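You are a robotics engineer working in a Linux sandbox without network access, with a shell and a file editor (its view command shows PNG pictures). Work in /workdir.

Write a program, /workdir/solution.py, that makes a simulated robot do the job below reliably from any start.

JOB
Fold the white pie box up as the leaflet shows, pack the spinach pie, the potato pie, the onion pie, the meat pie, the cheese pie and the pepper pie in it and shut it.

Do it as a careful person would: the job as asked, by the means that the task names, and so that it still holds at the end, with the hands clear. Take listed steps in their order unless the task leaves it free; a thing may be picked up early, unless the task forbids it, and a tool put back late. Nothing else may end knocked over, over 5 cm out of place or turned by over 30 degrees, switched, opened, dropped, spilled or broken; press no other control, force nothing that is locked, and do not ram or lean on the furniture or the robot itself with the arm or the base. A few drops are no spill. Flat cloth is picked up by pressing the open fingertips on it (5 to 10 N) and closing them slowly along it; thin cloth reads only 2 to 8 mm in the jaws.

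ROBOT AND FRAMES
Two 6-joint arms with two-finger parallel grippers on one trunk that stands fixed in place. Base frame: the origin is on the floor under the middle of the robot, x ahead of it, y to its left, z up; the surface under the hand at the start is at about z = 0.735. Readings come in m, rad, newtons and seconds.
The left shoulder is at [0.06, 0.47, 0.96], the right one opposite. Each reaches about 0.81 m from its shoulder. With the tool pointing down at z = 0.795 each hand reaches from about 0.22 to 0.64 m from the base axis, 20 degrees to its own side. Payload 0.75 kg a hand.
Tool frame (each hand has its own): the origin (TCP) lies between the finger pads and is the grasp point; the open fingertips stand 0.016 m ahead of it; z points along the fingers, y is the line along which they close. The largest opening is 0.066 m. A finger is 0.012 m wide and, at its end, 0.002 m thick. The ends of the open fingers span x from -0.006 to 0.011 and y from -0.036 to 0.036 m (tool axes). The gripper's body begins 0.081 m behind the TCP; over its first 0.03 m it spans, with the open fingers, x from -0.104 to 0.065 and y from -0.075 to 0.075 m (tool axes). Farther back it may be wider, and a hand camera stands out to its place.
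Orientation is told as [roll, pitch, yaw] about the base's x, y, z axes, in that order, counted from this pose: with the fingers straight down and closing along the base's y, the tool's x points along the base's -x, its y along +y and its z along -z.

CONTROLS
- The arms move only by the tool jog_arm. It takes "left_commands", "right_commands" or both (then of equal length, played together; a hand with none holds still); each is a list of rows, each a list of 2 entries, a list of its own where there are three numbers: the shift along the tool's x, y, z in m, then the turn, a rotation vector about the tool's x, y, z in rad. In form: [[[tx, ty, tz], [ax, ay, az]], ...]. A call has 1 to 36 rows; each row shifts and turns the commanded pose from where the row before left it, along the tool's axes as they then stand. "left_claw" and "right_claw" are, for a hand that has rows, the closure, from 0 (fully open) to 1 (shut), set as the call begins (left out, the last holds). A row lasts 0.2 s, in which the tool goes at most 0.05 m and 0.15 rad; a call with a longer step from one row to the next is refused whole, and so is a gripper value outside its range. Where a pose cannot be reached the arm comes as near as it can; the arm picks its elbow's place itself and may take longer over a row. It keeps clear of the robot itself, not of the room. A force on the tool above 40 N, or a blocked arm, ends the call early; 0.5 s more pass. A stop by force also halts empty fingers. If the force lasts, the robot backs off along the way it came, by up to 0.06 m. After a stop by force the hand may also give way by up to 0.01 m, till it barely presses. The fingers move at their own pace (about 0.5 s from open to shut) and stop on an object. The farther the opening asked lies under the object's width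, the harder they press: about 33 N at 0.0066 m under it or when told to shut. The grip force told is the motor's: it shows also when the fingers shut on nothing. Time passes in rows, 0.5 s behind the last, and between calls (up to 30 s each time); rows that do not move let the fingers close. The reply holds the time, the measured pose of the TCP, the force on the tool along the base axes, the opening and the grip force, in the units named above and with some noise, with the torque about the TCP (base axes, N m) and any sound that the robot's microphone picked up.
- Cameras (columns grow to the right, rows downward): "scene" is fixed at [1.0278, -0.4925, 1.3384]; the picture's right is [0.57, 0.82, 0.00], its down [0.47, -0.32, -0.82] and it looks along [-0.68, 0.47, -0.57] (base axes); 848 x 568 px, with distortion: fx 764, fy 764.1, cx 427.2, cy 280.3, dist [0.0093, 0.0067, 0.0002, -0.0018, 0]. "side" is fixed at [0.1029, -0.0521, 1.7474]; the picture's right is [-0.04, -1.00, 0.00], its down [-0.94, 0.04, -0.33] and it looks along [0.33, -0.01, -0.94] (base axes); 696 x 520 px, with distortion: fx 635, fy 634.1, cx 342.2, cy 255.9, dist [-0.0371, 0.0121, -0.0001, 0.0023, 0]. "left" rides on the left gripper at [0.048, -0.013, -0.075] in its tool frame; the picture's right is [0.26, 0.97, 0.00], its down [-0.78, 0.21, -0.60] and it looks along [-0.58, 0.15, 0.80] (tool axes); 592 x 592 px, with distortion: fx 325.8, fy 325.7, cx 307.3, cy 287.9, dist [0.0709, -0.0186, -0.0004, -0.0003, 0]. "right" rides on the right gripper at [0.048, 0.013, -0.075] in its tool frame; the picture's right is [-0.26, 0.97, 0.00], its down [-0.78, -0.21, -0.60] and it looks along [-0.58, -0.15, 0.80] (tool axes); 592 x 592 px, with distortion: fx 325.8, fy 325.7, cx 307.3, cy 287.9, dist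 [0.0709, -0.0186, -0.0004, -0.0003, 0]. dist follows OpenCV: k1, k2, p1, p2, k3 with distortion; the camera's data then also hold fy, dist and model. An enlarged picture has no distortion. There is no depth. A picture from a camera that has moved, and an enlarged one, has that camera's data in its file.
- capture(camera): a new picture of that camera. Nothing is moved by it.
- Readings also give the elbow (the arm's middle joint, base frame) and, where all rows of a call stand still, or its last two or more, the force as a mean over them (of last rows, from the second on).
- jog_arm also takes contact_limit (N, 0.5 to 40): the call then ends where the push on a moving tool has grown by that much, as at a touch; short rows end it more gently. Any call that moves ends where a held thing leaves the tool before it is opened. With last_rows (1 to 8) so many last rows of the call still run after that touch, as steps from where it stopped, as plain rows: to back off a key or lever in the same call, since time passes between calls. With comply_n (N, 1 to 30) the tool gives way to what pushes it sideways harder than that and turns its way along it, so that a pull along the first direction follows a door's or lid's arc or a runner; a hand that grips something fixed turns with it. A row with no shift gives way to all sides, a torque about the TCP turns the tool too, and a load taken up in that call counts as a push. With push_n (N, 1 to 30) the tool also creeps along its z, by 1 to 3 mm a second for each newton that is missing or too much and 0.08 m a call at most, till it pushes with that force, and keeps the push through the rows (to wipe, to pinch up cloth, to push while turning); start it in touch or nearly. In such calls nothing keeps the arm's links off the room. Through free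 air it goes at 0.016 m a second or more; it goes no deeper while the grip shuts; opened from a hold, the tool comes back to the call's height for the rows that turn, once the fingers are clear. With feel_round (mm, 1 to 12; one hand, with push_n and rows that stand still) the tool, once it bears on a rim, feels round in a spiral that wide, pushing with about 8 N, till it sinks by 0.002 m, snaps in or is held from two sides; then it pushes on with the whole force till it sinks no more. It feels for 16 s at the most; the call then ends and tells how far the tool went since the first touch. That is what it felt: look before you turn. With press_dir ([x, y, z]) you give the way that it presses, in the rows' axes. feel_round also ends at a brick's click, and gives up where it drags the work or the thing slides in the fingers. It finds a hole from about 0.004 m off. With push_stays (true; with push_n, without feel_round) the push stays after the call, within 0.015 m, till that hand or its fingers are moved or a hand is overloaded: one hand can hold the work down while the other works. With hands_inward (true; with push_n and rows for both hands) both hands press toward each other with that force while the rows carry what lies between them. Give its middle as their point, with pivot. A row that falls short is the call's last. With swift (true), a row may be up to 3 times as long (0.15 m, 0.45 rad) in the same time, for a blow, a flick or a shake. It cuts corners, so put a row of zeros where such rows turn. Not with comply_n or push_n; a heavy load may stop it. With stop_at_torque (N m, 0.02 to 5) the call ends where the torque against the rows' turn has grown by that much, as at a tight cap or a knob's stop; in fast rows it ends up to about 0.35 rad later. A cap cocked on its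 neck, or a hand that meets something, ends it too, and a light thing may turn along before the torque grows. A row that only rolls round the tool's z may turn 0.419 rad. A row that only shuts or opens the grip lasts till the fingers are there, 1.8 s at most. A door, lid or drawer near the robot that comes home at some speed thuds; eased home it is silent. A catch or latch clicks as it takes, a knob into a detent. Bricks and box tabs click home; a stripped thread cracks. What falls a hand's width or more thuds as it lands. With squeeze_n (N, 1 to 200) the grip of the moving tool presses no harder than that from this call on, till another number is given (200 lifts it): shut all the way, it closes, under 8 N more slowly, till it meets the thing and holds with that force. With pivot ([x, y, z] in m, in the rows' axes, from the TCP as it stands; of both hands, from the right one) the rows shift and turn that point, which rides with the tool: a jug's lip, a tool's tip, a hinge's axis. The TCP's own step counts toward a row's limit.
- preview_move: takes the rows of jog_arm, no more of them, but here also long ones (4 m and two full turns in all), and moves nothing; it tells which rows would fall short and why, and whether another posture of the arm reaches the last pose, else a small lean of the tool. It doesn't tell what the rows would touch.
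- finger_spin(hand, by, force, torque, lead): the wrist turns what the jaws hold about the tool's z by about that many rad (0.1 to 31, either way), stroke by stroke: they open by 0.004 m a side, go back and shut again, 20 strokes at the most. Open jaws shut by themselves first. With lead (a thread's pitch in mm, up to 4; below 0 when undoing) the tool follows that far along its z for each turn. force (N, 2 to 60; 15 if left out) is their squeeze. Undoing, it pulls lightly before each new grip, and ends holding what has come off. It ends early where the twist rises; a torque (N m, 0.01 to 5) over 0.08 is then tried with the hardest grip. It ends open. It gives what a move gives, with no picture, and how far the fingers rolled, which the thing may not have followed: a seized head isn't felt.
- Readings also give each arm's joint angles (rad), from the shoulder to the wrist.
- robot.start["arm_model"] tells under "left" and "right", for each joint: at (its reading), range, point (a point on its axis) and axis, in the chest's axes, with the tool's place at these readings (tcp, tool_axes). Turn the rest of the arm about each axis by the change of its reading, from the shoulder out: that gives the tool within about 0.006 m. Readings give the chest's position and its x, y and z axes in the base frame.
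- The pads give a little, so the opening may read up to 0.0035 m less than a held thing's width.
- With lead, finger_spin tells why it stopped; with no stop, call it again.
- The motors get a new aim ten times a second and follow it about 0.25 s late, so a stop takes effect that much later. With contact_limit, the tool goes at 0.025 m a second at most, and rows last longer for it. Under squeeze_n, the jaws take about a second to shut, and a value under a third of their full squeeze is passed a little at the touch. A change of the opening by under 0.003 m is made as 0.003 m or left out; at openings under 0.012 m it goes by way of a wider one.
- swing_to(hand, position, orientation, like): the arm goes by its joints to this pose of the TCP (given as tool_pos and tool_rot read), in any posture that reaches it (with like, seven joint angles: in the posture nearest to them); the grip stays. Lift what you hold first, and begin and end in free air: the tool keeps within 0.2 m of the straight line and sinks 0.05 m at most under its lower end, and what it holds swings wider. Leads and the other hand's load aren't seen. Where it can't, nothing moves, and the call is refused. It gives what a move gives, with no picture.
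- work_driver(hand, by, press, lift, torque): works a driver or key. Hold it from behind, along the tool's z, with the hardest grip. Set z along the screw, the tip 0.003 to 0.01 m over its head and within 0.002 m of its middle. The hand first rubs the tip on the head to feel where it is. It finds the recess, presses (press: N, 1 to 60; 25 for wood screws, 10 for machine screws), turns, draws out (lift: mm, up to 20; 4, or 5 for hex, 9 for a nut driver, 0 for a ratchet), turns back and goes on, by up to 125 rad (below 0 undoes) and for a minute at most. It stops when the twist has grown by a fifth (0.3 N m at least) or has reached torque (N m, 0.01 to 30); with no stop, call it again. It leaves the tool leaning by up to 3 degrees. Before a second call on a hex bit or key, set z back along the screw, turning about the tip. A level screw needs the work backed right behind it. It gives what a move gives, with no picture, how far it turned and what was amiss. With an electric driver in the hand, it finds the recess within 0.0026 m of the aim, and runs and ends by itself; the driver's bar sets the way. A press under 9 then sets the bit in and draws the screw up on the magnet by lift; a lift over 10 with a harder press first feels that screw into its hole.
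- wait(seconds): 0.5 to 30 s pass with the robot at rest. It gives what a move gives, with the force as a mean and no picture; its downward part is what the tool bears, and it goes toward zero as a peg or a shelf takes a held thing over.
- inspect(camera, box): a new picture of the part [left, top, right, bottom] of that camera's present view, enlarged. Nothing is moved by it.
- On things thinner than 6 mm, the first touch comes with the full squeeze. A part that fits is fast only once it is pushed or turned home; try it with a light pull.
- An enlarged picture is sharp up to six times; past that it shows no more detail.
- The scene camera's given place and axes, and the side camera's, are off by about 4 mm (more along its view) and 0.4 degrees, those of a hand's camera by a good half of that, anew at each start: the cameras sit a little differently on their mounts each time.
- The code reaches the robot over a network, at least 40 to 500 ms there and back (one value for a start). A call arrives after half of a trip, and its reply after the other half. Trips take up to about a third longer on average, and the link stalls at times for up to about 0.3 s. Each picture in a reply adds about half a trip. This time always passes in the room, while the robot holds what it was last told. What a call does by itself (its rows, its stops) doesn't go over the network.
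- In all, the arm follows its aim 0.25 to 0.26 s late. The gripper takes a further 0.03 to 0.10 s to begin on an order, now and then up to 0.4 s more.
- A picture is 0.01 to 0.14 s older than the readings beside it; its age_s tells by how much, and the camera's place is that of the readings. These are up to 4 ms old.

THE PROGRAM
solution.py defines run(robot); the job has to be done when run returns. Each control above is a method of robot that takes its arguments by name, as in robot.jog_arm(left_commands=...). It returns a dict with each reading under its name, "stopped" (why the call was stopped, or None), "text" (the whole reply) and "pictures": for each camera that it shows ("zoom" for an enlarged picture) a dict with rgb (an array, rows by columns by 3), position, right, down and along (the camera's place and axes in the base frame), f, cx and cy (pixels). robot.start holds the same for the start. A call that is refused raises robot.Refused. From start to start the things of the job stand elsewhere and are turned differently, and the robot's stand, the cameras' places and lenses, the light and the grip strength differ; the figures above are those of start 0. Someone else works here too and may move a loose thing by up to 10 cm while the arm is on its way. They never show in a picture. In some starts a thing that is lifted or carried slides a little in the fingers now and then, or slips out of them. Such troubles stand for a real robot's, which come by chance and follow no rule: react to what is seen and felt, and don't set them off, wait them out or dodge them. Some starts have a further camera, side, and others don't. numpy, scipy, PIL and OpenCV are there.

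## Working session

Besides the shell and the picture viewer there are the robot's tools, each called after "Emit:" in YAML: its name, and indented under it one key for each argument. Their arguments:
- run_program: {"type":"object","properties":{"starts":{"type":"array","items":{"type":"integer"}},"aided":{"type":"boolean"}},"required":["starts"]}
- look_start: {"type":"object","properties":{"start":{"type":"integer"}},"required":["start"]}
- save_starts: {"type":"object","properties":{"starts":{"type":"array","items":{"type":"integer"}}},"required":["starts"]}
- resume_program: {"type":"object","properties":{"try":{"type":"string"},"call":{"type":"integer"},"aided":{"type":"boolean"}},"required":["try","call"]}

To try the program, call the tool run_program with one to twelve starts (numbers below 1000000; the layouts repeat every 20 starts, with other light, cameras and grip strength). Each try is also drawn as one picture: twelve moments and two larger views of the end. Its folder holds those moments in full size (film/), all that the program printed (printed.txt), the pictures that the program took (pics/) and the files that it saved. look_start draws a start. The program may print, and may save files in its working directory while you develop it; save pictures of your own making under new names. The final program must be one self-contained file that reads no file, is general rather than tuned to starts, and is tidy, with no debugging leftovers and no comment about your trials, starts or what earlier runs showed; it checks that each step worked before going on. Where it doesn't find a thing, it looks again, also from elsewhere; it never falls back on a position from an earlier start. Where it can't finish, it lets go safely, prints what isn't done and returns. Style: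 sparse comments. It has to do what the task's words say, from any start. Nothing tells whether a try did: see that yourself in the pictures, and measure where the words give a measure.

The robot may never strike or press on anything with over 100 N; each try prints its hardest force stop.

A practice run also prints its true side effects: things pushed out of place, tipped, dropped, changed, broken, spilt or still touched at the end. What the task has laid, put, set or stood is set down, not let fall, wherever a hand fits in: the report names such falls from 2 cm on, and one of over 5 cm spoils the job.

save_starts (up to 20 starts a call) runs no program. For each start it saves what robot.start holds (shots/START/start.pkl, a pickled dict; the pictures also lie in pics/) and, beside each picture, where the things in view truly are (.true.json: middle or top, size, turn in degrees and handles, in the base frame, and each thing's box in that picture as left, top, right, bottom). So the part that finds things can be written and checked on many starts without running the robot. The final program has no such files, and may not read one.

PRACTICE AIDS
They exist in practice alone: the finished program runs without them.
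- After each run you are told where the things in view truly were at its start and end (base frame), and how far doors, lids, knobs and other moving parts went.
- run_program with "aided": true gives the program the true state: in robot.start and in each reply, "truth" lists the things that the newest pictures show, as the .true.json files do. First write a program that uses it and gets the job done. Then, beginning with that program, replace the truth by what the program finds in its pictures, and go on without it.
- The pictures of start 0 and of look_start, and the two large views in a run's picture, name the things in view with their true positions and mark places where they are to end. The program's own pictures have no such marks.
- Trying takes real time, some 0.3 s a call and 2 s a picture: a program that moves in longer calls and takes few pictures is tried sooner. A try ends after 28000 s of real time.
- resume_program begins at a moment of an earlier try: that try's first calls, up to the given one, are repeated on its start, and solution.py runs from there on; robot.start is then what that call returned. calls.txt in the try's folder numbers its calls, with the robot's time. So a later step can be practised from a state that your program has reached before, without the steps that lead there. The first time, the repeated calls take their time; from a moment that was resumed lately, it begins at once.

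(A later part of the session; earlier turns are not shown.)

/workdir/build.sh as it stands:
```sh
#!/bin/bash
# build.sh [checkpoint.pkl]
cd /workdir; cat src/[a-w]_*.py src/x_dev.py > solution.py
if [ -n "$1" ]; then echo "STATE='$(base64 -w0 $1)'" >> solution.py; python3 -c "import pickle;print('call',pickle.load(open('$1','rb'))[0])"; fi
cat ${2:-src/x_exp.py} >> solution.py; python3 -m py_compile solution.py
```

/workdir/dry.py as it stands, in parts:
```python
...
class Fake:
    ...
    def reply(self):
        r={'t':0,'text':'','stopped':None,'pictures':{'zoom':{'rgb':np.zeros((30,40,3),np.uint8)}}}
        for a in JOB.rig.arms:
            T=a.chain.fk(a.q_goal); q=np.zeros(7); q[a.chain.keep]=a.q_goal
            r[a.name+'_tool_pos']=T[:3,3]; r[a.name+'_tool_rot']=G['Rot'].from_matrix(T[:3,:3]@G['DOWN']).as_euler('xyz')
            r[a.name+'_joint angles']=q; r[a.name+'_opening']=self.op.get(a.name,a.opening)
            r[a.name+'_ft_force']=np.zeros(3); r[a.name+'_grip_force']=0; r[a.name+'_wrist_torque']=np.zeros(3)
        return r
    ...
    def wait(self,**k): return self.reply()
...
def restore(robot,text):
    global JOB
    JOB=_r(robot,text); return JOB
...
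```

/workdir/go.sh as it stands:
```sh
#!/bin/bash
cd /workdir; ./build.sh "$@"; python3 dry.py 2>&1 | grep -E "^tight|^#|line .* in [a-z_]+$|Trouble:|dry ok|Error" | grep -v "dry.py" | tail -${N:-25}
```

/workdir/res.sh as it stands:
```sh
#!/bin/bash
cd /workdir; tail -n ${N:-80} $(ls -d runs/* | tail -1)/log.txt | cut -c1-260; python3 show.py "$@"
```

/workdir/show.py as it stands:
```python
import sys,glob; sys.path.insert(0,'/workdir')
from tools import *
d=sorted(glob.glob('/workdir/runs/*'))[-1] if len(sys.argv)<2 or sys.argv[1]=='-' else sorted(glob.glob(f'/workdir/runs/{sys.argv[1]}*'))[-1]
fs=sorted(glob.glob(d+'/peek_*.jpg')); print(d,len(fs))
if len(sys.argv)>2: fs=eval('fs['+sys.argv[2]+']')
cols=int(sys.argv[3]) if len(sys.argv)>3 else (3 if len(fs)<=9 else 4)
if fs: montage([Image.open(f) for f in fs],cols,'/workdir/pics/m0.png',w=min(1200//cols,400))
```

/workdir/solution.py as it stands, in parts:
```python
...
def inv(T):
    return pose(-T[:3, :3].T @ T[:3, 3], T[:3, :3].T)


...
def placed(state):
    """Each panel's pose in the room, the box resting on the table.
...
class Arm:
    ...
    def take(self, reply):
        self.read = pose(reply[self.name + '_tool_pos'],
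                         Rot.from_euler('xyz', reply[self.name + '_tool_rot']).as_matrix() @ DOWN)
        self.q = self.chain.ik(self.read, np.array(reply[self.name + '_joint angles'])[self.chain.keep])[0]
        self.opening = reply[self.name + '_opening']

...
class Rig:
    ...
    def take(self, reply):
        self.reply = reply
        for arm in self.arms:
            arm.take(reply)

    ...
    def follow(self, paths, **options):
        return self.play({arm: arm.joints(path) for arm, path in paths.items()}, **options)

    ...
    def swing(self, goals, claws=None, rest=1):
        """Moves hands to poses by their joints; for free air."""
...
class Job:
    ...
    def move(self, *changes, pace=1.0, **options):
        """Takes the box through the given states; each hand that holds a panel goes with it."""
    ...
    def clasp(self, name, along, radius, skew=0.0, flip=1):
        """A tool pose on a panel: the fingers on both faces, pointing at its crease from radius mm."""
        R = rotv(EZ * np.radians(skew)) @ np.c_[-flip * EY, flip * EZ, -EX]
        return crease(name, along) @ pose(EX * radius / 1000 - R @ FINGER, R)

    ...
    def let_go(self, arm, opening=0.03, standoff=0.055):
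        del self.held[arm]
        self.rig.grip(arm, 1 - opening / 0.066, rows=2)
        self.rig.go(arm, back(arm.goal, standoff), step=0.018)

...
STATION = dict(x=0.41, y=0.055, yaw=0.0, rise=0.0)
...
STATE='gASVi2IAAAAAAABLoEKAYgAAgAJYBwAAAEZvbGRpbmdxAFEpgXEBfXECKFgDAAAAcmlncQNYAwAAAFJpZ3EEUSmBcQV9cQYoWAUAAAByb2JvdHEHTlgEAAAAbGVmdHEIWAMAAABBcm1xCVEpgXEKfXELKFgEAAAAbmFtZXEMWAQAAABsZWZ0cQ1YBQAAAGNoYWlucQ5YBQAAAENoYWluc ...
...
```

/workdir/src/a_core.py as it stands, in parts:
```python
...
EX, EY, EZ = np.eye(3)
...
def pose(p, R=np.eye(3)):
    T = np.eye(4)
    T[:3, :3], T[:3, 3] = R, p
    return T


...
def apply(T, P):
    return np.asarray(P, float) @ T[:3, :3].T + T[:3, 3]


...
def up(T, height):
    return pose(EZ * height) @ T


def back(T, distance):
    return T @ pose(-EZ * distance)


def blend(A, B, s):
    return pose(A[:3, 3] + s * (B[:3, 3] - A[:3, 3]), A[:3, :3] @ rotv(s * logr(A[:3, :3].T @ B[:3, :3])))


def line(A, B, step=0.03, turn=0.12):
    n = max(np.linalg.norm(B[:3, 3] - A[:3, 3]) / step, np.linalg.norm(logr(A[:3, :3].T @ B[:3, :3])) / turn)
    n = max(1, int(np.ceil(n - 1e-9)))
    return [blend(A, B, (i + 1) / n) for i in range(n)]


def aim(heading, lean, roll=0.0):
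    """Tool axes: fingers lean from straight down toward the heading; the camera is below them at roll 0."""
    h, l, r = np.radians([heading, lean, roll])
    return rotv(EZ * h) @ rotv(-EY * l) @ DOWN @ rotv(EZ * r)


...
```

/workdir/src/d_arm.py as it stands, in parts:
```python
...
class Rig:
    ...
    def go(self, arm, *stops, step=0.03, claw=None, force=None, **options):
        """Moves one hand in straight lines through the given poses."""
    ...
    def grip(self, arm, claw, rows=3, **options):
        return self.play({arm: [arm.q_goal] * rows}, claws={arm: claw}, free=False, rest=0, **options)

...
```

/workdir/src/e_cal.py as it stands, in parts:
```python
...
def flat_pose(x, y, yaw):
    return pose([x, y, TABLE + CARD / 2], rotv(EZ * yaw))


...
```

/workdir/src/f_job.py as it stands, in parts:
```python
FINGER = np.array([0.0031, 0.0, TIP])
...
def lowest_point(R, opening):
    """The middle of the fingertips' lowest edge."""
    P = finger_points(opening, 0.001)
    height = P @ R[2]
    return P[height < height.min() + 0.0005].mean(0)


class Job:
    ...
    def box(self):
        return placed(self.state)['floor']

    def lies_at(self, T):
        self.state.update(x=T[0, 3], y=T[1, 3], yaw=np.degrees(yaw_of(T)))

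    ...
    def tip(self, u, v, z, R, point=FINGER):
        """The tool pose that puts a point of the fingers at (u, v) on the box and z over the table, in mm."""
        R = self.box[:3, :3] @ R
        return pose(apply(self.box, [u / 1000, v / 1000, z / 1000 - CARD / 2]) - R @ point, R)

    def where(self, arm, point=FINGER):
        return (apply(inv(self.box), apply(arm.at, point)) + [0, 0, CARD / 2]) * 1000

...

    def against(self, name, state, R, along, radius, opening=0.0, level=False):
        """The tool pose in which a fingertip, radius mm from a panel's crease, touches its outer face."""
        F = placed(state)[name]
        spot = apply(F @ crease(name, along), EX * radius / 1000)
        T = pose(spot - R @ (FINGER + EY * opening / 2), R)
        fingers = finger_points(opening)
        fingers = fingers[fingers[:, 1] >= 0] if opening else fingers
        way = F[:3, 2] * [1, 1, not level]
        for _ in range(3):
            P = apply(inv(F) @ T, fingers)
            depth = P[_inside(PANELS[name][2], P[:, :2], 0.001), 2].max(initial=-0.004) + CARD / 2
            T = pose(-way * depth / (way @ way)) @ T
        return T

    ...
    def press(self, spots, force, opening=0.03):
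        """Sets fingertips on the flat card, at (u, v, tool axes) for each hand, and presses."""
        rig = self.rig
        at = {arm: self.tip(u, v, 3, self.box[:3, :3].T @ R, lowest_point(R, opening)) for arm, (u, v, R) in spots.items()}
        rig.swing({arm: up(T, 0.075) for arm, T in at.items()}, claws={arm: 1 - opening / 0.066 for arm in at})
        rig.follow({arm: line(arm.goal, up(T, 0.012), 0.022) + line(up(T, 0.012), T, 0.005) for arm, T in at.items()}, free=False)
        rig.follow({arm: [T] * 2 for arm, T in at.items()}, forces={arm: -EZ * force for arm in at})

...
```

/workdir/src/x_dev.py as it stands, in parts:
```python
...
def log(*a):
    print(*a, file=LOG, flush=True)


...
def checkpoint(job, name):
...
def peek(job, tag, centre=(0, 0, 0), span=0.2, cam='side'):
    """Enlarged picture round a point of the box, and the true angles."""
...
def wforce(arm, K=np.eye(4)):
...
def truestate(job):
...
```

View /workdir/pics/m0.png

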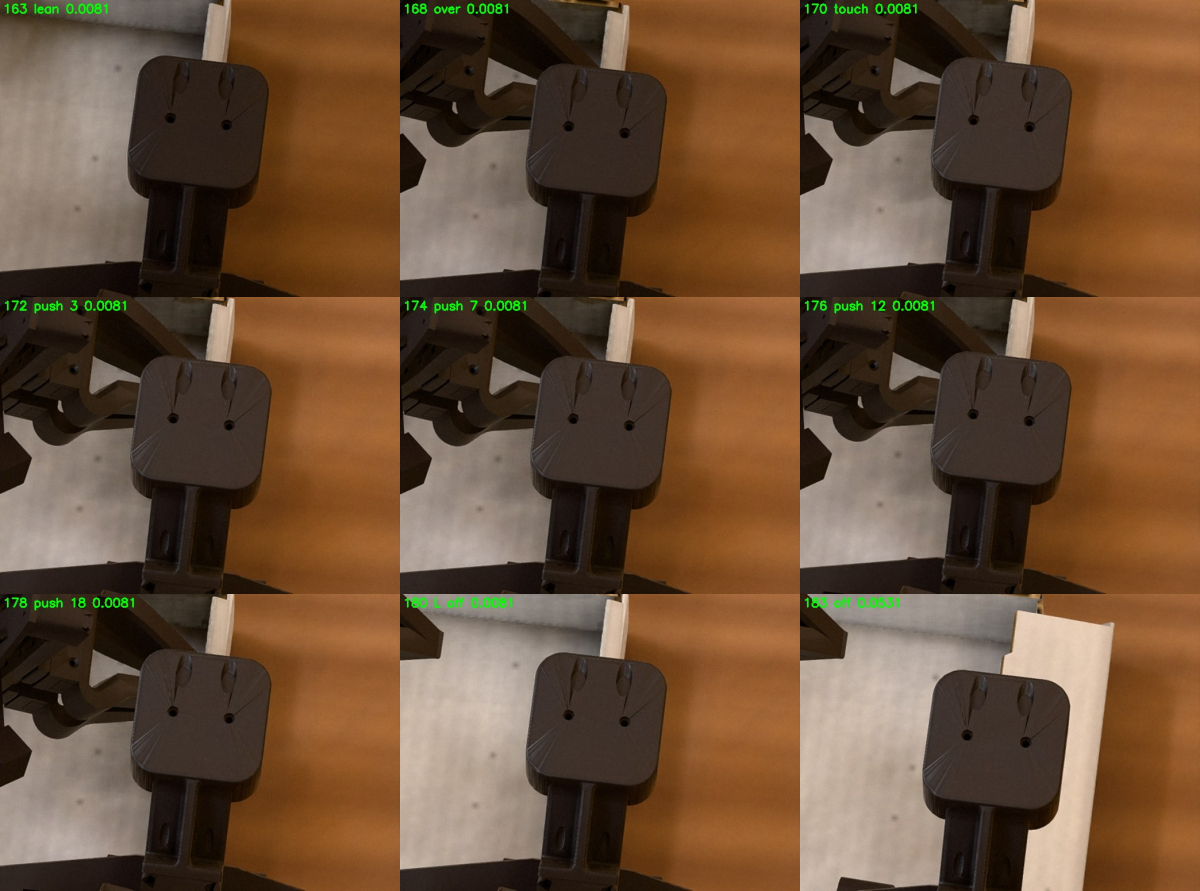

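```bash
cd /workdir && cat > src/x_exp.py <<'EOF'


def experiment(robot):
    job = self = restore(robot, STATE); job.__class__ = Folding; rig = job.rig
    arm, left = self.right, self.left

    def see(tag):
        peek(self, f'{tag} {arm.opening}', (40, -95, 30), 0.08)
        self.lies_at(flat_pose(*[truestate(job)[k] for k in 'xy'], np.radians(truestate(job)['yaw']))) if rig.robot.truth else None
        log('   ', wforce(left), rig.reply['right_grip_force'], self.where(arm), self.where(left, P))
    R = aim(-90, 67, ROLL); P = lowest_point(R, 0)
    T = self.tip(40, -102, 48, R, P)
    rig.grip(arm, 1 - 0.013 / 0.066)
    see('13')
    rig.grip(arm, 1, squeeze_n=6, rows=8)
    see('shut 6')
    rig.go(left, left.goal, force=-24 * EZ, rest=3)
    see('push 24')
    checkpoint(job, 'pushed')
    rig.go(left, up(T, 0.03), self.tip(40, -30, 110, R, P))
    see('L off')
    rig.grip(arm, 0.2); rig.go(arm, back(arm.goal, 0.06))
    see('off')
ROLL=-90
EOF
./go.sh runs/058_start13/ck_pushed.pkl
```

```text
call 178
tight experiment:1135 {'lbox': 11}
tight experiment:1137 {'lbox': 11}
tight experiment:1139 {'lbox': 11}
dry ok 6 calls 29 rows
```

Emit:
resume_program:
  try: "058_start13"
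  call: 178
  aided: true

```text
start 13: the program ran to its end; ended at 331 s after 11 calls; force stops 0; side effects: none; picture: runs/059_start13/film.png
truly, at the start (base frame, m): white pie box middle [0.437, 0.024, 0.736], turned -1.0 degrees; spinach pie middle [0.407, -0.229, 0.75], turned -99.0 degrees; white pie box inside top [0.437, 0.026, 0.738], turned -1.0 degrees; potato pie middle [0.487, -0.234, 0.75], turned -90.0 degrees; onion pie middle [0.567, -0.239, 0.75], turned -81.0 degrees; meat pie middle [0.406, -0.31, 0.75], turned -99.0 degrees; cheese pie middle [0.486, -0.314, 0.75], turned -90.0 degrees; pepper pie middle [0.566, -0.319, 0.75], turned -81.0 degrees; pierced wind cover middle [0.432, -0.455, 0.77], turned -90.0 degrees; baking tray middle [0.488, -0.274, 0.739], turned -93.0 degrees; bowl grommet middle [0.337, -0.45, 0.755], turned -90.0 degrees; brass shaft sleeve middle [0.332, -0.53, 0.775], turned -90.0 degrees; clay pipe bowl middle [0.412, -0.555, 0.772], turned -90.0 degrees; white pie box inner wall middle [0.433, -0.143, 0.736], turned to 0.0 degrees (shut 90.0, open 0.0); white pie box left side middle [0.323, 0.027, 0.736], turned to 0.0 degrees (shut 90.0, open 0.0); white pie box wall top middle [0.433, -0.119, 0.736], turned to 0.0 degrees (shut 90.0, open 0.0)
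truly, at the end (base frame, m): white pie box middle [0.402, 0.06, 0.737], turned 0.0 degrees; spinach pie middle [0.407, -0.229, 0.75], turned -99.0 degrees; white pie box inside top [0.402, 0.062, 0.738], turned 0.0 degrees; potato pie middle [0.487, -0.234, 0.75], turned -90.0 degrees; onion pie middle [0.567, -0.239, 0.75], turned -81.0 degrees; meat pie middle [0.406, -0.31, 0.75], turned -99.0 degrees; cheese pie middle [0.486, -0.314, 0.75], turned -90.0 degrees; pepper pie middle [0.566, -0.319, 0.75], turned -81.0 degrees; white pie box left front ear middle [0.334, -0.035, 0.762], turned to 86.2 degrees (shut 90.0, open 0.0); white pie box inner wall middle [0.402, -0.043, 0.784], turned to 70.0 degrees (shut 90.0, open 0.0); white pie box wall top middle [0.402, -0.063, 0.774], turned to 39.1 degrees (shut 90.0, open 0.0); white pie box front wall middle [0.402, -0.05, 0.754], turned to 52.0 degrees (shut 90.0, open 0.0); white pie box right side middle [0.496, 0.06, 0.758], turned to 81.3 degrees (shut 90.0, open 0.0); white pie box left side middle [0.307, 0.06, 0.758], turned to 81.9 degrees (shut 90.0, open 0.0); white pie box right front ear middle [0.47, -0.037, 0.762], turned to 82.4 degrees (shut 90.0, open 0.0); white pie box right back ear middle [0.472, 0.15, 0.761], turned to 98.7 degrees (shut 90.0, open 0.0)
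truly, parts that move: white pie box inner wall turns from 90 (shut) to 0 (open) degrees: 0 at the start, 0 to 117.5 on the way, 70 at the end; white pie box left side turns from 90 (shut) to 0 (open) degrees: 0 at the start, 0 to 90.3 on the way, 81.9 at the end; white pie box wall top turns from 90 (shut) to 0 (open) degrees: 0 at the start, 0 to 69.2 on the way, 39.1 at the end; white pie box left front ear turns from 90 (shut) to 0 (open) degrees: 89.8 at the start, 86.2 to 89.9 on the way, 86.2 at the end; white pie box front wall turns from 90 (shut) to 0 (open) degrees: 90.3 at the start, 52 to 90.5 on the way, 52 at the end; white pie box left back ear turns from 90 (shut) to 0 (open) degrees: 91.1 at the start, 91.1 to 91.1 on the way, 91.1 at the end; white pie box back wall turns from 90 (shut) to 0 (open) degrees: -0 at the start, -0.1 to -0 on the way, -0.1 at the end; white pie box right side turns from 90 (shut) to 0 (open) degrees: 87.9 at the start, 81.3 to 88.1 on the way, 81.3 at the end
```

```bash
cd /workdir && ./res.sh
```

```text
@ 180 13 0.0133 ear-=90 ear+=90 top=69 inner=105 front=90 side+=88 side-=88 heel+=99 x=407.0 y=64.0 yaw=0.0 z 1 tilt 0
    [ -1.9   3.1 -16.7] 0.0 [-36.3 -94.2  25.3] [  44.8 -103.7   46.2]
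@ 182 shut 6 0.0107 ear-=90 ear+=90 top=69 inner=105 front=90 side+=88 side-=88 heel+=99 x=407.0 y=64.0 yaw=0.0 z 1 tilt 0
    [ -1.9   3.2 -16.6] 13.5 [-36.4 -93.9  25.4] [  44.8 -103.8   46.3]
@ 184 push 24 0.0104 ear-=90 ear+=90 top=69 inner=106 front=90 side+=88 side-=88 heel+=99 x=407.0 y=64.0 yaw=0.0 z 0 tilt 0
    [ -3.3   5.3 -21.2] 13.2 [-36.4 -94.   25.4] [  44.9 -103.8   46.2]
CHECKPOINT pushed 184
@ 186 L off 0.009 ear-=90 ear+=90 top=68 inner=112 front=90 side+=88 side-=88 heel+=99 x=406.0 y=66.0 yaw=0.8 z 1 tilt 0
    [ 0.3 -0.5 -0.7] 6.8 [-37.2 -94.7  26. ] [ 39.9 -32.1 106.8]
@ 189 off 0.0528 ear-=86 ear+=82 top=39 inner=70 front=52 side+=81 side-=82 heel+=99 x=402.0 y=60.0 yaw=0.0 z 1 tilt 0
    [ 0.3 -0.8 -1.3] 0.1 [-56.8 -92.7  73.2] [ 43.7 -24.8 106.9]
/workdir/runs/059_start13 5
```

```bash
cd /workdir && cat > src/x_exp.py <<'EOF'


def experiment(robot):
    job = self = restore(robot, STATE); job.__class__ = Folding; rig = job.rig
    arm, left = self.right, self.left

    def see(tag):
        peek(self, f'{tag} {arm.opening}', (40, -95, 30), 0.08)
        self.lies_at(flat_pose(*[truestate(job)[k] for k in 'xy'], np.radians(truestate(job)['yaw']))) if rig.robot.truth else None
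        log('   ', wforce(left), rig.reply['right_grip_force'], self.where(arm), self.where(left, P))
    R = aim(-90, 69, ROLL); P = lowest_point(R, 0)
    T = self.tip(40, -98, 48, R, P)
    rig.go(left, up(left.goal, 0.008), up(T, 0.008), step=0.004, free=False, rest=3)
    see('lifted')
    for f in (3, 8, 14, 22):
        rig.go(left, up(T, -0.004), step=0.003, force=-f * EZ, rest=3)
        see(f'push {f}')
    checkpoint(job, 'pushed')
    rig.go(left, up(T, 0.03), self.tip(40, -30, 110, R, P))
    see('L off')
    rig.grip(arm, 0.2); rig.go(arm, back(arm.goal, 0.06))
    see('off')
ROLL=-90
EOF
./go.sh runs/059_start13/ck_pushed.pkl
```

```text
call 184
tight experiment:1135 {'lbox': 11}
tight experiment:1138 {'ltab': 11}
tight experiment:1138 {'ltab': 11}
tight experiment:1138 {'ltab': 11}
tight experiment:1138 {'ltab': 11}
dry ok 8 calls 41 rows
```

Emit:
resume_program:
  try: "059_start13"
  call: 184
  aided: true

```text
start 13: the program ran to its end; ended at 341 s after 15 calls; force stops 0; side effects: none; picture: runs/060_start13/film.png
truly, at the start (base frame, m): white pie box middle [0.437, 0.024, 0.736], turned -1.0 degrees; spinach pie middle [0.407, -0.229, 0.75], turned -99.0 degrees; white pie box inside top [0.437, 0.026, 0.738], turned -1.0 degrees; potato pie middle [0.487, -0.234, 0.75], turned -90.0 degrees; onion pie middle [0.567, -0.239, 0.75], turned -81.0 degrees; meat pie middle [0.406, -0.31, 0.75], turned -99.0 degrees; cheese pie middle [0.486, -0.314, 0.75], turned -90.0 degrees; pepper pie middle [0.566, -0.319, 0.75], turned -81.0 degrees; pierced wind cover middle [0.432, -0.455, 0.77], turned -90.0 degrees; baking tray middle [0.488, -0.274, 0.739], turned -93.0 degrees; bowl grommet middle [0.337,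 -0.45, 0.755], turned -90.0 degrees; brass shaft sleeve middle [0.332, -0.53, 0.775], turned -90.0 degrees; clay pipe bowl middle [0.412, -0.555, 0.772], turned -90.0 degrees; white pie box inner wall middle [0.433, -0.143, 0.736], turned to 0.0 degrees (shut 90.0, open 0.0); white pie box left side middle [0.323, 0.027, 0.736], turned to 0.0 degrees (shut 90.0, open 0.0); white pie box wall top middle [0.433, -0.119, 0.736], turned to 0.0 degrees (shut 90.0, open 0.0)
truly, at the end (base frame, m): white pie box middle [0.406, 0.065, 0.737], turned 0.0 degrees; spinach pie middle [0.407, -0.229, 0.75], turned -99.0 degrees; white pie box inside top [0.406, 0.067, 0.738], turned 0.0 degrees; potato pie middle [0.487, -0.234, 0.75], turned -90.0 degrees; onion pie middle [0.567, -0.239, 0.75], turned -81.0 degrees; meat pie middle [0.406, -0.31, 0.75], turned -99.0 degrees; cheese pie middle [0.486, -0.314, 0.75], turned -90.0 degrees; pepper pie middle [0.566, -0.319, 0.75], turned -81.0 degrees; white pie box left front ear middle [0.342, -0.029, 0.759], turned to 89.5 degrees (shut 90.0, open 0.0); white pie box wall top middle [0.407, -0.028, 0.78], turned to 79.3 degrees (shut 90.0, open 0.0); white pie box inner wall middle [0.407, -0.024, 0.76], turned to 99.6 degrees (shut 90.0, open 0.0); white pie box front wall middle [0.407, -0.032, 0.758], turned to 89.4 degrees (shut 90.0, open 0.0); white pie box right side middle [0.498, 0.066, 0.758], turned to 88.6 degrees (shut 90.0, open 0.0); white pie box left side middle [0.314, 0.065, 0.758], turned to 88.6 degrees (shut 90.0, open 0.0); white pie box right front ear middle [0.472, -0.028, 0.759], turned to 89.5 degrees (shut 90.0, open 0.0); white pie box right back ear middle [0.473, 0.155, 0.758], turned to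 98.8 degrees (shut 90.0, open 0.0)
truly, parts that move: white pie box inner wall turns from 90 (shut) to 0 (open) degrees: 0 at the start, 0 to 117.4 on the way, 99.6 at the end; white pie box left side turns from 90 (shut) to 0 (open) degrees: 0 at the start, 0 to 89.7 on the way, 88.6 at the end; white pie box wall top turns from 90 (shut) to 0 (open) degrees: 0 at the start, 0 to 80.8 on the way, 79.3 at the end; white pie box left front ear turns from 90 (shut) to 0 (open) degrees: 89.9 at the start, 89.5 to 89.9 on the way, 89.5 at the end; white pie box front wall turns from 90 (shut) to 0 (open) degrees: 90.5 at the start, 89.4 to 90.5 on the way, 89.4 at the end; white pie box right side turns from 90 (shut) to 0 (open) degrees: 87.8 at the start, 87.8 to 88.6 on the way, 88.6 at the end; white pie box right back ear turns from 90 (shut) to 0 (open) degrees: 98.8 at the start, 98.8 to 98.8 on the way, 98.8 at the end; white pie box left back ear turns from 90 (shut) to 0 (open) degrees: 91.1 at the start, 91.1 to 91.1 on the way, 91.1 at the end
```

```bash
cd /workdir && ./res.sh
```

```text
@ 186 lifted 0.0087 ear-=90 top=68 ear+=90 inner=112 front=90 side+=88 side-=88 heel+=99 x=407.0 y=65.0 yaw=0.0 z 1 tilt 0
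    [-1.4  2.2  4.6] 7.9 [-36.7 -95.   25.8] [ 40.6 -98.7  52.2]
@ 188 push 3 0.0087 ear-=90 top=68 ear+=90 inner=112 front=90 side+=88 side-=88 heel+=99 x=407.0 y=65.0 yaw=0.0 z 1 tilt 0
    [-2.   2.4 -3.2] 7.6 [-36.2 -95.3  25.9] [ 39.7 -98.1  46.8]
@ 190 push 8 0.0087 ear-=90 top=68 ear+=90 inner=112 front=90 side+=88 side-=88 heel+=99 x=408.0 y=64.0 yaw=0.0 z 1 tilt 0
    [ 0.3 -0.6 -8.2] 7.0 [-36.9 -94.6  25.9] [ 38.9 -97.5  46.7]
@ 192 push 14 0.0087 ear-=90 top=68 ear+=90 inner=112 front=90 side+=88 side-=88 heel+=99 x=408.0 y=64.0 yaw=0.0 z 1 tilt 0
    [ -0.3   0.2 -14.1] 7.8 [-36.9 -94.8  25.7] [ 38.8 -97.6  46.6]
# 193 ['heard: click, click']
@ 194 push 22 0.0087 ear-=90 top=81 ear+=90 inner=100 front=90 side+=89 side-=89 heel+=99 x=407.0 y=64.0 yaw=0.0 z 1 tilt 0
    [ -1.3   1.9 -18.8] 20.2 [-35.8 -95.   25.6] [ 39.7 -97.3  45.2]
CHECKPOINT pushed 194
@ 196 L off 0.0087 ear-=90 top=81 ear+=90 inner=100 front=90 side+=89 side-=89 heel+=99 x=406.0 y=65.0 yaw=0.3 z 1 tilt 0
    [-1.   1.9 -0.5] 19.7 [-36.5 -94.7  25.9] [ 38.  -31.1 107. ]
@ 199 off 0.0522 ear-=90 top=79 ear+=90 inner=100 front=89 side+=89 side-=89 heel+=99 x=406.0 y=65.0 yaw=0.3 z 1 tilt 0
    [-0.1  0.2 -1.2] 0.1 [-61.  -96.3  73.5] [ 37.9 -30.3 107.2]
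/workdir/runs/060_start13 7
```

```bash
cd /workdir
cat > src/x_exp.py <<'EOF'


def experiment(robot):
    job = self = restore(robot, STATE); job.__class__ = Folding; rig = job.rig
    right, left = self.right, self.left
    self.state.update(top=80, inner=100, front=90)
    rig.go(left, up(left.goal, 0.03), up(back(left.goal, 0.05), 0.05))
    rig.grip(right, 1, squeeze_n=200)
    rig.swing({left: self.tip(0, 250, 220, aim(-90, 30))}, claws={left: 0.3})
    self.look(left, 'clicked')
    self.held[right] = ('front', inv(placed(self.state)['front']) @ right.goal)
    self.move({**STATION, 'pitch': -16, 'y': 0.0, 'x': 0.44, 'back': -2, 'lid': -1})
    checkpoint(job, 'g')
    for name, x, local in ((('wing', -1), 0.44, self.clasp(('wing', -1), 288, 19, -68, F1)), (('wing', 1), 0.39, self.clasp(('wing', 1), 288, 19, 68, F2)),
                        ('lip', 0.40, self.clasp('lip', 0, 17, 0, F3))):
        self.move({'x': x})
        self.take(left, name, local, bent=5, opening=0.045, standoff=0.06)
        peek(self, 'taken', (0, 250, 0), 0.2)
        self.move({name: 108}, pace=1.5)
        peek(self, 'bent', (0, 250, 0), 0.2)
        rig.robot.wait(seconds=2)
        self.move({name: 63}, pace=1.5)
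        self.let_go(left, 0.02, 0.06)
        peek(self, 'off', (0, 250, 0), 0.2)
    rig.swing({left: self.tip(0, 250, 120, aim(-90, 30))}, claws={left: 0.3})
    self.move({'pitch': 0, 'y': -0.01, 'x': 0.39, 'back': 0, 'lid': 0})
    self.look(left, 'flaps')
    checkpoint(job, 'h')
F1,F2,F3=-1,1,-1
EOF
for f in "1,1,1" "-1,-1,-1"; do sed -i "s/^F1,F2,F3=.*/F1,F2,F3=$f/" src/x_exp.py; ./go.sh runs/060_start13/ck_pushed.pkl; done; grep -n "def experiment" solution.py
```

```text
call 194
tight experiment:1134 {'rsing': 10}
tight experiment:1138 {'rsing': 10}
tight take:740 experiment:1139 {'lplat': -4, 'rsing': 10}
tight take:743 experiment:1139 {'lplat': 3, 'rsing': 10}
tight take:744 experiment:1139 {'lplat': 6, 'rsing': 10}
    f=Fake(); G['experiment'](f); print('dry ok',f.n,'calls',f.rows,'rows')
  File "solution.py", line 1141, in experiment
  File "solution.py", line 722, in move
  File "solution.py", line 535, in follow
  File "solution.py", line 445, in joints
sol.Trouble: the left hand cannot reach [0.342, 0.287, 0.861] [0.06, 0.22, 2.48, 1.52, 0.96, 3.1]
call 194
tight take:740 experiment:1139 {'rsing': 10}
tight take:743 experiment:1139 {'rsing': 10}
tight take:744 experiment:1139 {'rsing': 10}
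tight experiment:1141 {'rsing': 10}
tight experiment:1144 {'rsing': 10}
tight let_go:764 experiment:1145 {'rsing': 10}
tight let_go:765 experiment:1145 {'rsing': 10}
tight experiment:1138 {'rsing': 9}
tight take:740 experiment:1139 {'lstand': -27, 'rsing': 9}
tight take:743 experiment:1139 {'lstand': -30, 'rsing': 9}
tight take:744 experiment:1139 {'lstand': -25, 'rsing': 9}
tight experiment:1141 {'lstand': -17, 'rsing': 9}
tight experiment:1144 {'rsing': 9}
tight let_go:764 experiment:1145 {'rsing': 9}
tight let_go:765 experiment:1145 {'rsing': 9}
tight experiment:1138 {'rsing': 9}
tight take:740 experiment:1139 {'rsing': 9}
tight take:743 experiment:1139 {'rsing': 9}
tight take:744 experiment:1139 {'rsing': 9}
tight experiment:1141 {'rsing': 9}
tight experiment:1144 {'rsing': 9}
tight let_go:764 experiment:1145 {'rsing': 9}
tight let_go:765 experiment:1145 {'rsing': 9}
tight experiment:1147 {'rsing': 9}
dry ok 30 calls 287 rows
1125:def experiment(robot):
```

```bash
cd /workdir && python3 - <<'EOF'
s=open('src/x_exp.py').read()
s=s.replace("    rig.grip(right, 1, squeeze_n=200)\n","    rig.grip(right, 0.7, squeeze_n=200)\n    rig.go(right, self.tip(-25, -93.1, 20, aim(90, 0, 90)), step=0.01)\n    rig.grip(right, 1)\n")
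open('src/x_exp.py','w').write(s)
EOF
for f in "-1,1,-1" ; do sed -i "s/^F1,F2,F3=.*/F1,F2,F3=$f/" src/x_exp.py; ./go.sh runs/060_start13/ck_pushed.pkl; done; grep -n "def experiment" solution.py
```

```text
call 194
tight take:740 experiment:1141 {'lstand': 10}
tight take:743 experiment:1141 {'lstand': 9}
dry ok 32 calls 307 rows
1125:def experiment(robot):
```

Emit:
resume_program:
  try: "060_start13"
  call: 194
  aided: true

```text
start 13: the program ran to its end; ended at 430 s after 49 calls; force stops 0; side effects: pie box front is still touched; pie box inner is still touched; picture: runs/061_start13/film.png
truly, at the start (base frame, m): white pie box middle [0.437, 0.024, 0.736], turned -1.0 degrees; spinach pie middle [0.407, -0.229, 0.75], turned -99.0 degrees; white pie box inside top [0.437, 0.026, 0.738], turned -1.0 degrees; potato pie middle [0.487, -0.234, 0.75], turned -90.0 degrees; onion pie middle [0.567, -0.239, 0.75], turned -81.0 degrees; meat pie middle [0.406, -0.31, 0.75], turned -99.0 degrees; cheese pie middle [0.486, -0.314, 0.75], turned -90.0 degrees; pepper pie middle [0.566, -0.319, 0.75], turned -81.0 degrees; pierced wind cover middle [0.432, -0.455, 0.77], turned -90.0 degrees; baking tray middle [0.488, -0.274, 0.739], turned -93.0 degrees; bowl grommet middle [0.337, -0.45, 0.755], turned -90.0 degrees; brass shaft sleeve middle [0.332, -0.53, 0.775], turned -90.0 degrees; clay pipe bowl middle [0.412, -0.555, 0.772], turned -90.0 degrees; white pie box inner wall middle [0.433, -0.143, 0.736], turned to 0.0 degrees (shut 90.0, open 0.0); white pie box left side middle [0.323, 0.027, 0.736], turned to 0.0 degrees (shut 90.0, open 0.0); white pie box wall top middle [0.433, -0.119, 0.736], turned to 0.0 degrees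 (shut 90.0, open 0.0)
truly, at the end (base frame, m): white pie box middle [0.394, -0.012, 0.737], turned -3.0 degrees; spinach pie middle [0.407, -0.229, 0.75], turned -99.0 degrees; white pie box inside top [0.394, -0.01, 0.738], turned -3.0 degrees; potato pie middle [0.487, -0.234, 0.75], turned -90.0 degrees; onion pie middle [0.567, -0.239, 0.75], turned -81.0 degrees; meat pie middle [0.406, -0.31, 0.75], turned -99.0 degrees; cheese pie middle [0.486, -0.314, 0.75], turned -90.0 degrees; pepper pie middle [0.566, -0.319, 0.75], turned -81.0 degrees; white pie box wall top middle [0.388, -0.105, 0.781], turned to 75.4 degrees (shut 90.0, open 0.0); white pie box inner wall middle [0.388, -0.102, 0.76], turned to 104.9 degrees (shut 90.0, open 0.0); white pie box front wall middle [0.388, -0.108, 0.759], turned to 89.7 degrees (shut 90.0, open 0.0); white pie box right front ear middle [0.453, -0.109, 0.759], turned to 89.6 degrees (shut 90.0, open 0.0); white pie box left side middle [0.302, -0.006, 0.758], turned to 88.6 degrees (shut 90.0, open 0.0); white pie box right side middle [0.485, -0.017, 0.759], turned to 88.6 degrees (shut 90.0, open 0.0); white pie box left back ear middle [0.331, 0.085, 0.759], turned to 91.0 degrees (shut 90.0, open 0.0); white pie box right back ear middle [0.466, 0.074, 0.759], turned to 98.7 degrees (shut 90.0, open 0.0)
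truly, parts that move: white pie box inner wall turns from 90 (shut) to 0 (open) degrees: 0 at the start, 0 to 112.2 on the way, 104.9 at the end; white pie box left side turns from 90 (shut) to 0 (open) degrees: 0 at the start, 0 to 88.6 on the way, 88.6 at the end; white pie box wall top turns from 90 (shut) to 0 (open) degrees: 0 at the start, 0 to 80.8 on the way, 75.4 at the end; white pie box left front ear turns from 90 (shut) to 0 (open) degrees: 89.8 at the start, 89.5 to 89.8 on the way, 89.6 at the end; white pie box front wall turns from 90 (shut) to 0 (open) degrees: 90.4 at the start, 89.4 to 90.4 on the way, 89.7 at the end; white pie box right side turns from 90 (shut) to 0 (open) degrees: 88.1 at the start, 88 to 88.6 on the way, 88.6 at the end; white pie box right back ear turns from 90 (shut) to 0 (open) degrees: 98.8 at the start, 98.7 to 98.8 on the way, 98.7 at the end; white pie box left back ear turns from 90 (shut) to 0 (open) degrees: 91.1 at the start, 91 to 91.1 on the way, 91 at the end
```

```bash
cd /workdir && ./res.sh
```

```text
look 200 clicked x=405.0 y=68.0 yaw=0.8 front=90 top=79 inner=102 ear-=90 heel+=99 heel-=91 ear+=90 side+=89 side-=89 0
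CHECKPOINT g 201
look 204 take ('wing', -1) x=441.0 y=0.0 yaw=-1.0 back=-2 front=90 top=79 inner=102 ear-=90 heel+=99 heel-=91 ear+=90 side+=89 side-=89 pitch=-16 0
take ('wing', -1) 0.002
@ 207 taken ear-=90 top=79 inner=102 front=90 ear+=90 side-=89 wing-=4 x=441.0 y=0.0 yaw=0.0 z 1 tilt 17
@ 209 bent ear-=90 top=78 inner=103 front=90 ear+=90 wing-=104 x=439.0 y=5.0 yaw=-2.0 z 1 tilt 16
@ 214 off ear-=90 top=76 inner=104 front=90 ear+=90 side-=89 wing-=57 x=442.0 y=3.0 yaw=-1.0 z 2 tilt 15
look 217 take ('wing', 1) x=393.0 y=0.0 yaw=-2.0 back=-2 front=90 top=76 inner=104 ear-=90 heel+=99 wing-=57 heel-=91 ear+=90 side+=89 side-=89 pitch=-15 0
take ('wing', 1) 0.002
@ 220 taken ear-=90 top=76 inner=104 front=90 side-=89 wing+=4 x=393.0 y=0.0 yaw=-2.0 z 0 tilt 15
@ 222 bent ear-=90 top=76 inner=105 front=90 side-=89 wing+=106 x=394.0 y=2.0 yaw=-2.0 z 0 tilt 14
@ 227 off ear-=90 top=76 inner=105 front=90 side-=89 side+=89 wing+=59 x=394.0 y=2.0 yaw=-2.0 z 1 tilt 15
look 230 take lip x=400.0 y=1.0 yaw=-2.0 back=-2 front=90 top=76 inner=105 ear-=90 heel+=99 wing+=59 wing-=57 heel-=91 ear+=90 side+=89 side-=89 pitch=-15 0
take lip 0.002
@ 233 taken ear-=90 top=76 inner=105 front=90 side-=89 side+=89 lip=2 x=400.0 y=2.0 yaw=-2.0 z 0 tilt 15
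@ 235 bent ear-=90 top=75 inner=105 front=90 side-=89 lip=101 lid=2 wing+=59 x=404.0 y=1.0 yaw=-4.0 z 0 tilt 15
@ 240 off ear-=90 top=75 inner=105 front=90 side-=89 side+=89 lip=56 x=403.0 y=2.0 yaw=-3.0 z 0 tilt 15
look 243 flaps x=394.0 y=-12.0 yaw=-3.2 lip=56 front=90 top=75 inner=105 ear-=90 heel+=99 wing+=59 wing-=57 heel-=91 ear+=90 side+=89 side-=89 0
CHECKPOINT h 243
/workdir/runs/061_start13 9
```

View /workdir/pics/m0.png

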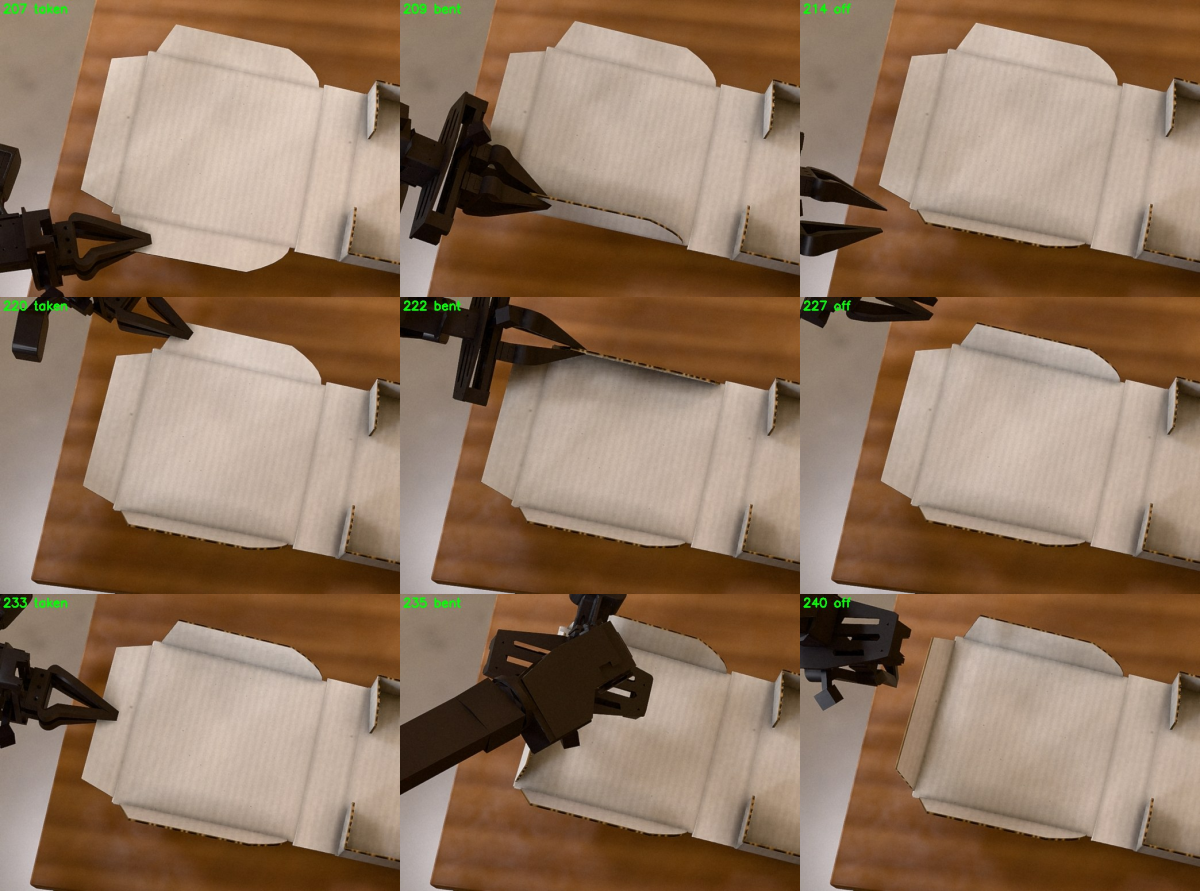

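```bash
cd /workdir && cp src/x_exp.py src/x_flaps1.py && python3 - <<'EOF'
s=open('src/f_job.py').read()
s=s.replace("def against(self, name, state, R, along, radius, opening=0.0, level=False):","def against(self, name, state, R, along, radius, opening=0.0, level=False, finger=1):")
s=s.replace("T = pose(spot - R @ (FINGER + EY * opening / 2), R)","T = pose(spot - R @ (FINGER + finger * EY * opening / 2), R)")
s=s.replace("fingers = fingers[fingers[:, 1] >= 0] if opening else fingers","fingers = fingers[finger * fingers[:, 1] >= 0] if opening else fingers")
open('src/f_job.py','w').write(s)
EOF
cat > src/x_exp.py <<'EOF'


def experiment(robot):
    job = self = restore(robot, STATE); job.__class__ = Folding; rig = job.rig
    right, left = self.right, self.left
    self.let_go(right, 0.04, 0.06)
    rig.swing({left: self.tip(0, 300, 120, aim(-90, 10))})
    self.press({right: (0, 150, aim(90, 45))}, 14, 0.066)
    self.look(left, 'pinned')
    opening = 0.04
    for name, R, along, finger in ((('wing', -1), aim(0, 8, F1 * 90), 235, -F1), (('wing', 1), aim(180, 8, F2 * 90), 235, -F2), ('lip', aim(-90, 8, F3 * 90), 0, -F3)):
        R = self.box[:3, :3] @ R
        start = self.state[name]
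        path = [self.against(name, {**self.state, name: a}, R, along, 26, opening, level=a < 110, finger=finger) for a in np.linspace(start, 175, 16)]
        first = pose(R[:, 1] * finger * 0.012) @ path[0]
        rig.swing({left: up(first, 0.05)}, claws={left: 1 - opening / 0.066}, rest=0)
        rig.go(left, first, path[0], step=0.015, rest=0)
        rig.follow({left: path[:8]}, free=False)
        peek(self, 'half', (0, 250, 0), 0.2)
        rig.follow({left: path[8:]}, forces={left: np.outer(np.linspace(2, 8, 8), -EZ)})
        peek(self, 'flat', (0, 250, 0), 0.2)
        rig.robot.wait(seconds=4)
        rig.follow({left: path[:4:-1] + line(path[5], up(path[5], 0.05))}, free=False)
        self.state[name] = 98
        peek(self, 'off', (0, 250, 0), 0.2)
    self.look(left, 'flaps')
    checkpoint(job, 'i')
F1,F2,F3=-1,1,-1
EOF
python3 -c "
exec(open('src/a_core.py').read())
for h in (0,180,-90): print(h, aim(h,8,90).round(1)[:,1], aim(h,8,90).round(1)[:,0])"
for f in "1,1,1" "-1,-1,-1" "1,-1,1" "-1,1,-1"; do sed -i "s/^F1,F2,F3=.*/F1,F2,F3=$f/" src/x_exp.py; ./go.sh runs/061_start13/ck_h.pkl; done; grep -n "def experiment" solution.py
```

```text
0 [1.  0.  0.1] [-0.  1. -0.]
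180 [-1.   0.   0.1] [-0. -1. -0.]
-90 [ 0.  -1.   0.1] [ 1.  0. -0.]
call 243
tight experiment:1142 {'hands': 9}
tight experiment:1145 {'hands': 9}
tight experiment:1138 {'hands': -5}
dry ok 23 calls 242 rows
call 243
tight experiment:1138 {'hands': 3}
tight experiment:1142 {'hands': 7}
tight experiment:1145 {'hands': 7}
dry ok 21 calls 234 rows
call 243
tight experiment:1142 {'hands': 9}
tight experiment:1145 {'hands': 9}
tight experiment:1138 {'hands': -16}
tight experiment:1142 {'hands': 7}
tight experiment:1145 {'hands': 7}
dry ok 21 calls 186 rows
call 243
tight experiment:1138 {'hands': 5}
dry ok 21 calls 210 rows
1125:def experiment(robot):
```

```bash
cd /workdir && python3 - <<'EOF'
s=open('src/x_exp.py').read()
s=s.replace("        rig.swing({left: up(first, 0.05)}","        rig.swing({left: pose(apply(self.box, [0, 0.31, 0.09]), blend(left.goal, first, 0.5)[:3, :3] if name == 'lip' else aim(-90, 8, 0))}, rest=0)\n        rig.swing({left: up(first, 0.05)}")
open('src/x_exp.py','w').write(s)
EOF
./go.sh runs/061_start13/ck_h.pkl
```

```text
call 243
dry ok 24 calls 260 rows
```

Emit:
resume_program:
  try: "061_start13"
  call: 243
  aided: true

```text
start 13: the program ran to its end; ended at 513 s after 38 calls; force stops 0; side effects: pie box lid is still touched; pie box left back ear is still touched; picture: runs/062_start13/film.png
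truly, at the start (base frame, m): white pie box middle [0.437, 0.024, 0.736], turned -1.0 degrees; spinach pie middle [0.407, -0.229, 0.75], turned -99.0 degrees; white pie box inside top [0.437, 0.026, 0.738], turned -1.0 degrees; potato pie middle [0.487, -0.234, 0.75], turned -90.0 degrees; onion pie middle [0.567, -0.239, 0.75], turned -81.0 degrees; meat pie middle [0.406, -0.31, 0.75], turned -99.0 degrees; cheese pie middle [0.486, -0.314, 0.75], turned -90.0 degrees; pepper pie middle [0.566, -0.319, 0.75], turned -81.0 degrees; pierced wind cover middle [0.432, -0.455, 0.77], turned -90.0 degrees; baking tray middle [0.488, -0.274, 0.739], turned -93.0 degrees; bowl grommet middle [0.337, -0.45, 0.755], turned -90.0 degrees; brass shaft sleeve middle [0.332, -0.53, 0.775], turned -90.0 degrees; clay pipe bowl middle [0.412, -0.555, 0.772], turned -90.0 degrees; white pie box inner wall middle [0.433, -0.143, 0.736], turned to 0.0 degrees (shut 90.0, open 0.0); white pie box left side middle [0.323, 0.027, 0.736], turned to 0.0 degrees (shut 90.0, open 0.0); white pie box wall top middle [0.433, -0.119, 0.736], turned to 0.0 degrees (shut 90.0, open 0.0)
truly, at the end (base frame, m): white pie box middle [0.378, -0.022, 0.737], turned -11.0 degrees; spinach pie middle [0.407, -0.229, 0.75], turned -99.0 degrees; white pie box inside top [0.378, -0.02, 0.738], turned -11.0 degrees; potato pie middle [0.487, -0.234, 0.75], turned -90.0 degrees; onion pie middle [0.567, -0.239, 0.75], turned -81.0 degrees; meat pie middle [0.406, -0.31, 0.75], turned -99.0 degrees; cheese pie middle [0.486, -0.314, 0.75], turned -90.0 degrees; pepper pie middle [0.566, -0.319, 0.75], turned -81.0 degrees; white pie box back wall middle [0.4, 0.094, 0.736], turned to 0.1 degrees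 (shut 90.0, open 0.0); white pie box lid middle [0.421, 0.205, 0.737], turned to -0.1 degrees (shut 90.0, open 0.0); white pie box lid flap middle [0.437, 0.292, 0.753], turned to 100.8 degrees (shut 90.0, open 0.0); white pie box left back ear middle [0.33, 0.084, 0.757], turned to 84.9 degrees (shut 90.0, open 0.0); white pie box right back ear middle [0.461, 0.053, 0.758], turned to 98.8 degrees (shut 90.0, open 0.0); white pie box left lid wing middle [0.327, 0.226, 0.751], turned to 57.3 degrees (shut 90.0, open 0.0); white pie box right lid wing middle [0.515, 0.19, 0.751], turned to 58.8 degrees (shut 90.0, open 0.0); white pie box left side middle [0.288, -0.005, 0.758], turned to 91.9 degrees (shut 90.0, open 0.0)
truly, parts that move: white pie box inner wall turns from 90 (shut) to 0 (open) degrees: 0 at the start, 0 to 104.9 on the way, 104.5 at the end; white pie box left side turns from 90 (shut) to 0 (open) degrees: 0 at the start, 0 to 91.9 on the way, 91.9 at the end; white pie box wall top turns from 90 (shut) to 0 (open) degrees: 0 at the start, 0 to 80.8 on the way, 74.2 at the end; white pie box left front ear turns from 90 (shut) to 0 (open) degrees: 89.6 at the start, 89.5 to 89.6 on the way, 89.6 at the end; white pie box front wall turns from 90 (shut) to 0 (open) degrees: 89.6 at the start, 89.4 to 90.1 on the way, 89.6 at the end; white pie box right side turns from 90 (shut) to 0 (open) degrees: 88.6 at the start, 88.6 to 88.6 on the way, 88.6 at the end; white pie box right back ear turns from 90 (shut) to 0 (open) degrees: 98.8 at the start, 98.7 to 104.7 on the way, 98.8 at the end; white pie box left back ear turns from 90 (shut) to 0 (open) degrees: 91.1 at the start, 83.8 to 91.1 on the way, 84.9 at the end
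```

```bash
cd /workdir && ./res.sh
```

```text
look 250 pinned x=392.0 y=-12.0 yaw=-2.9 lip=56 front=90 top=74 inner=104 ear-=90 heel+=104 wing+=59 wing-=57 heel-=90 ear+=90 side+=89 side-=89 0
@ 255 half side-=92 heel-=86 lip=56 heel+=99 wing+=59 wing-=83 x=384.0 y=-18.0 yaw=-8.0 z 0 tilt 0
@ 257 flat side-=92 heel-=84 lip=56 heel+=99 wing+=59 wing-=77 x=378.0 y=-22.0 yaw=-10.2 z 1 tilt 0
@ 260 off side-=92 heel-=85 lip=56 heel+=99 wing+=59 wing-=57 x=378.0 y=-22.0 yaw=-11.0 z 1 tilt 0
@ 265 half side-=92 heel-=85 lip=56 heel+=99 wing+=59 wing-=57 x=378.0 y=-22.0 yaw=-11.0 z 0 tilt 0
@ 267 flat side-=92 heel-=85 lip=56 heel+=99 wing+=59 wing-=57 x=378.0 y=-22.0 yaw=-11.0 z 0 tilt 0
@ 270 off side-=92 heel-=85 lip=56 heel+=99 wing+=59 wing-=57 x=378.0 y=-22.0 yaw=-11.0 z 1 tilt 0
@ 275 half side-=92 heel-=85 lip=84 heel+=99 wing+=59 wing-=57 x=378.0 y=-22.0 yaw=-11.0 z 0 tilt 0
@ 277 flat side-=92 heel-=85 lip=172 heel+=99 wing+=59 wing-=57 x=378.0 y=-22.0 yaw=-11.0 z 0 tilt 0
@ 280 off side-=92 heel-=85 lip=101 heel+=99 wing+=59 wing-=57 x=378.0 y=-22.0 yaw=-11.0 z 1 tilt 0
look 281 flaps x=378.0 y=-22.0 yaw=-11.0 lip=101 front=90 top=74 inner=104 ear-=90 heel+=99 wing+=59 wing-=57 heel-=85 ear+=90 side+=89 side-=92 0
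CHECKPOINT i 281
/workdir/runs/062_start13 9
```

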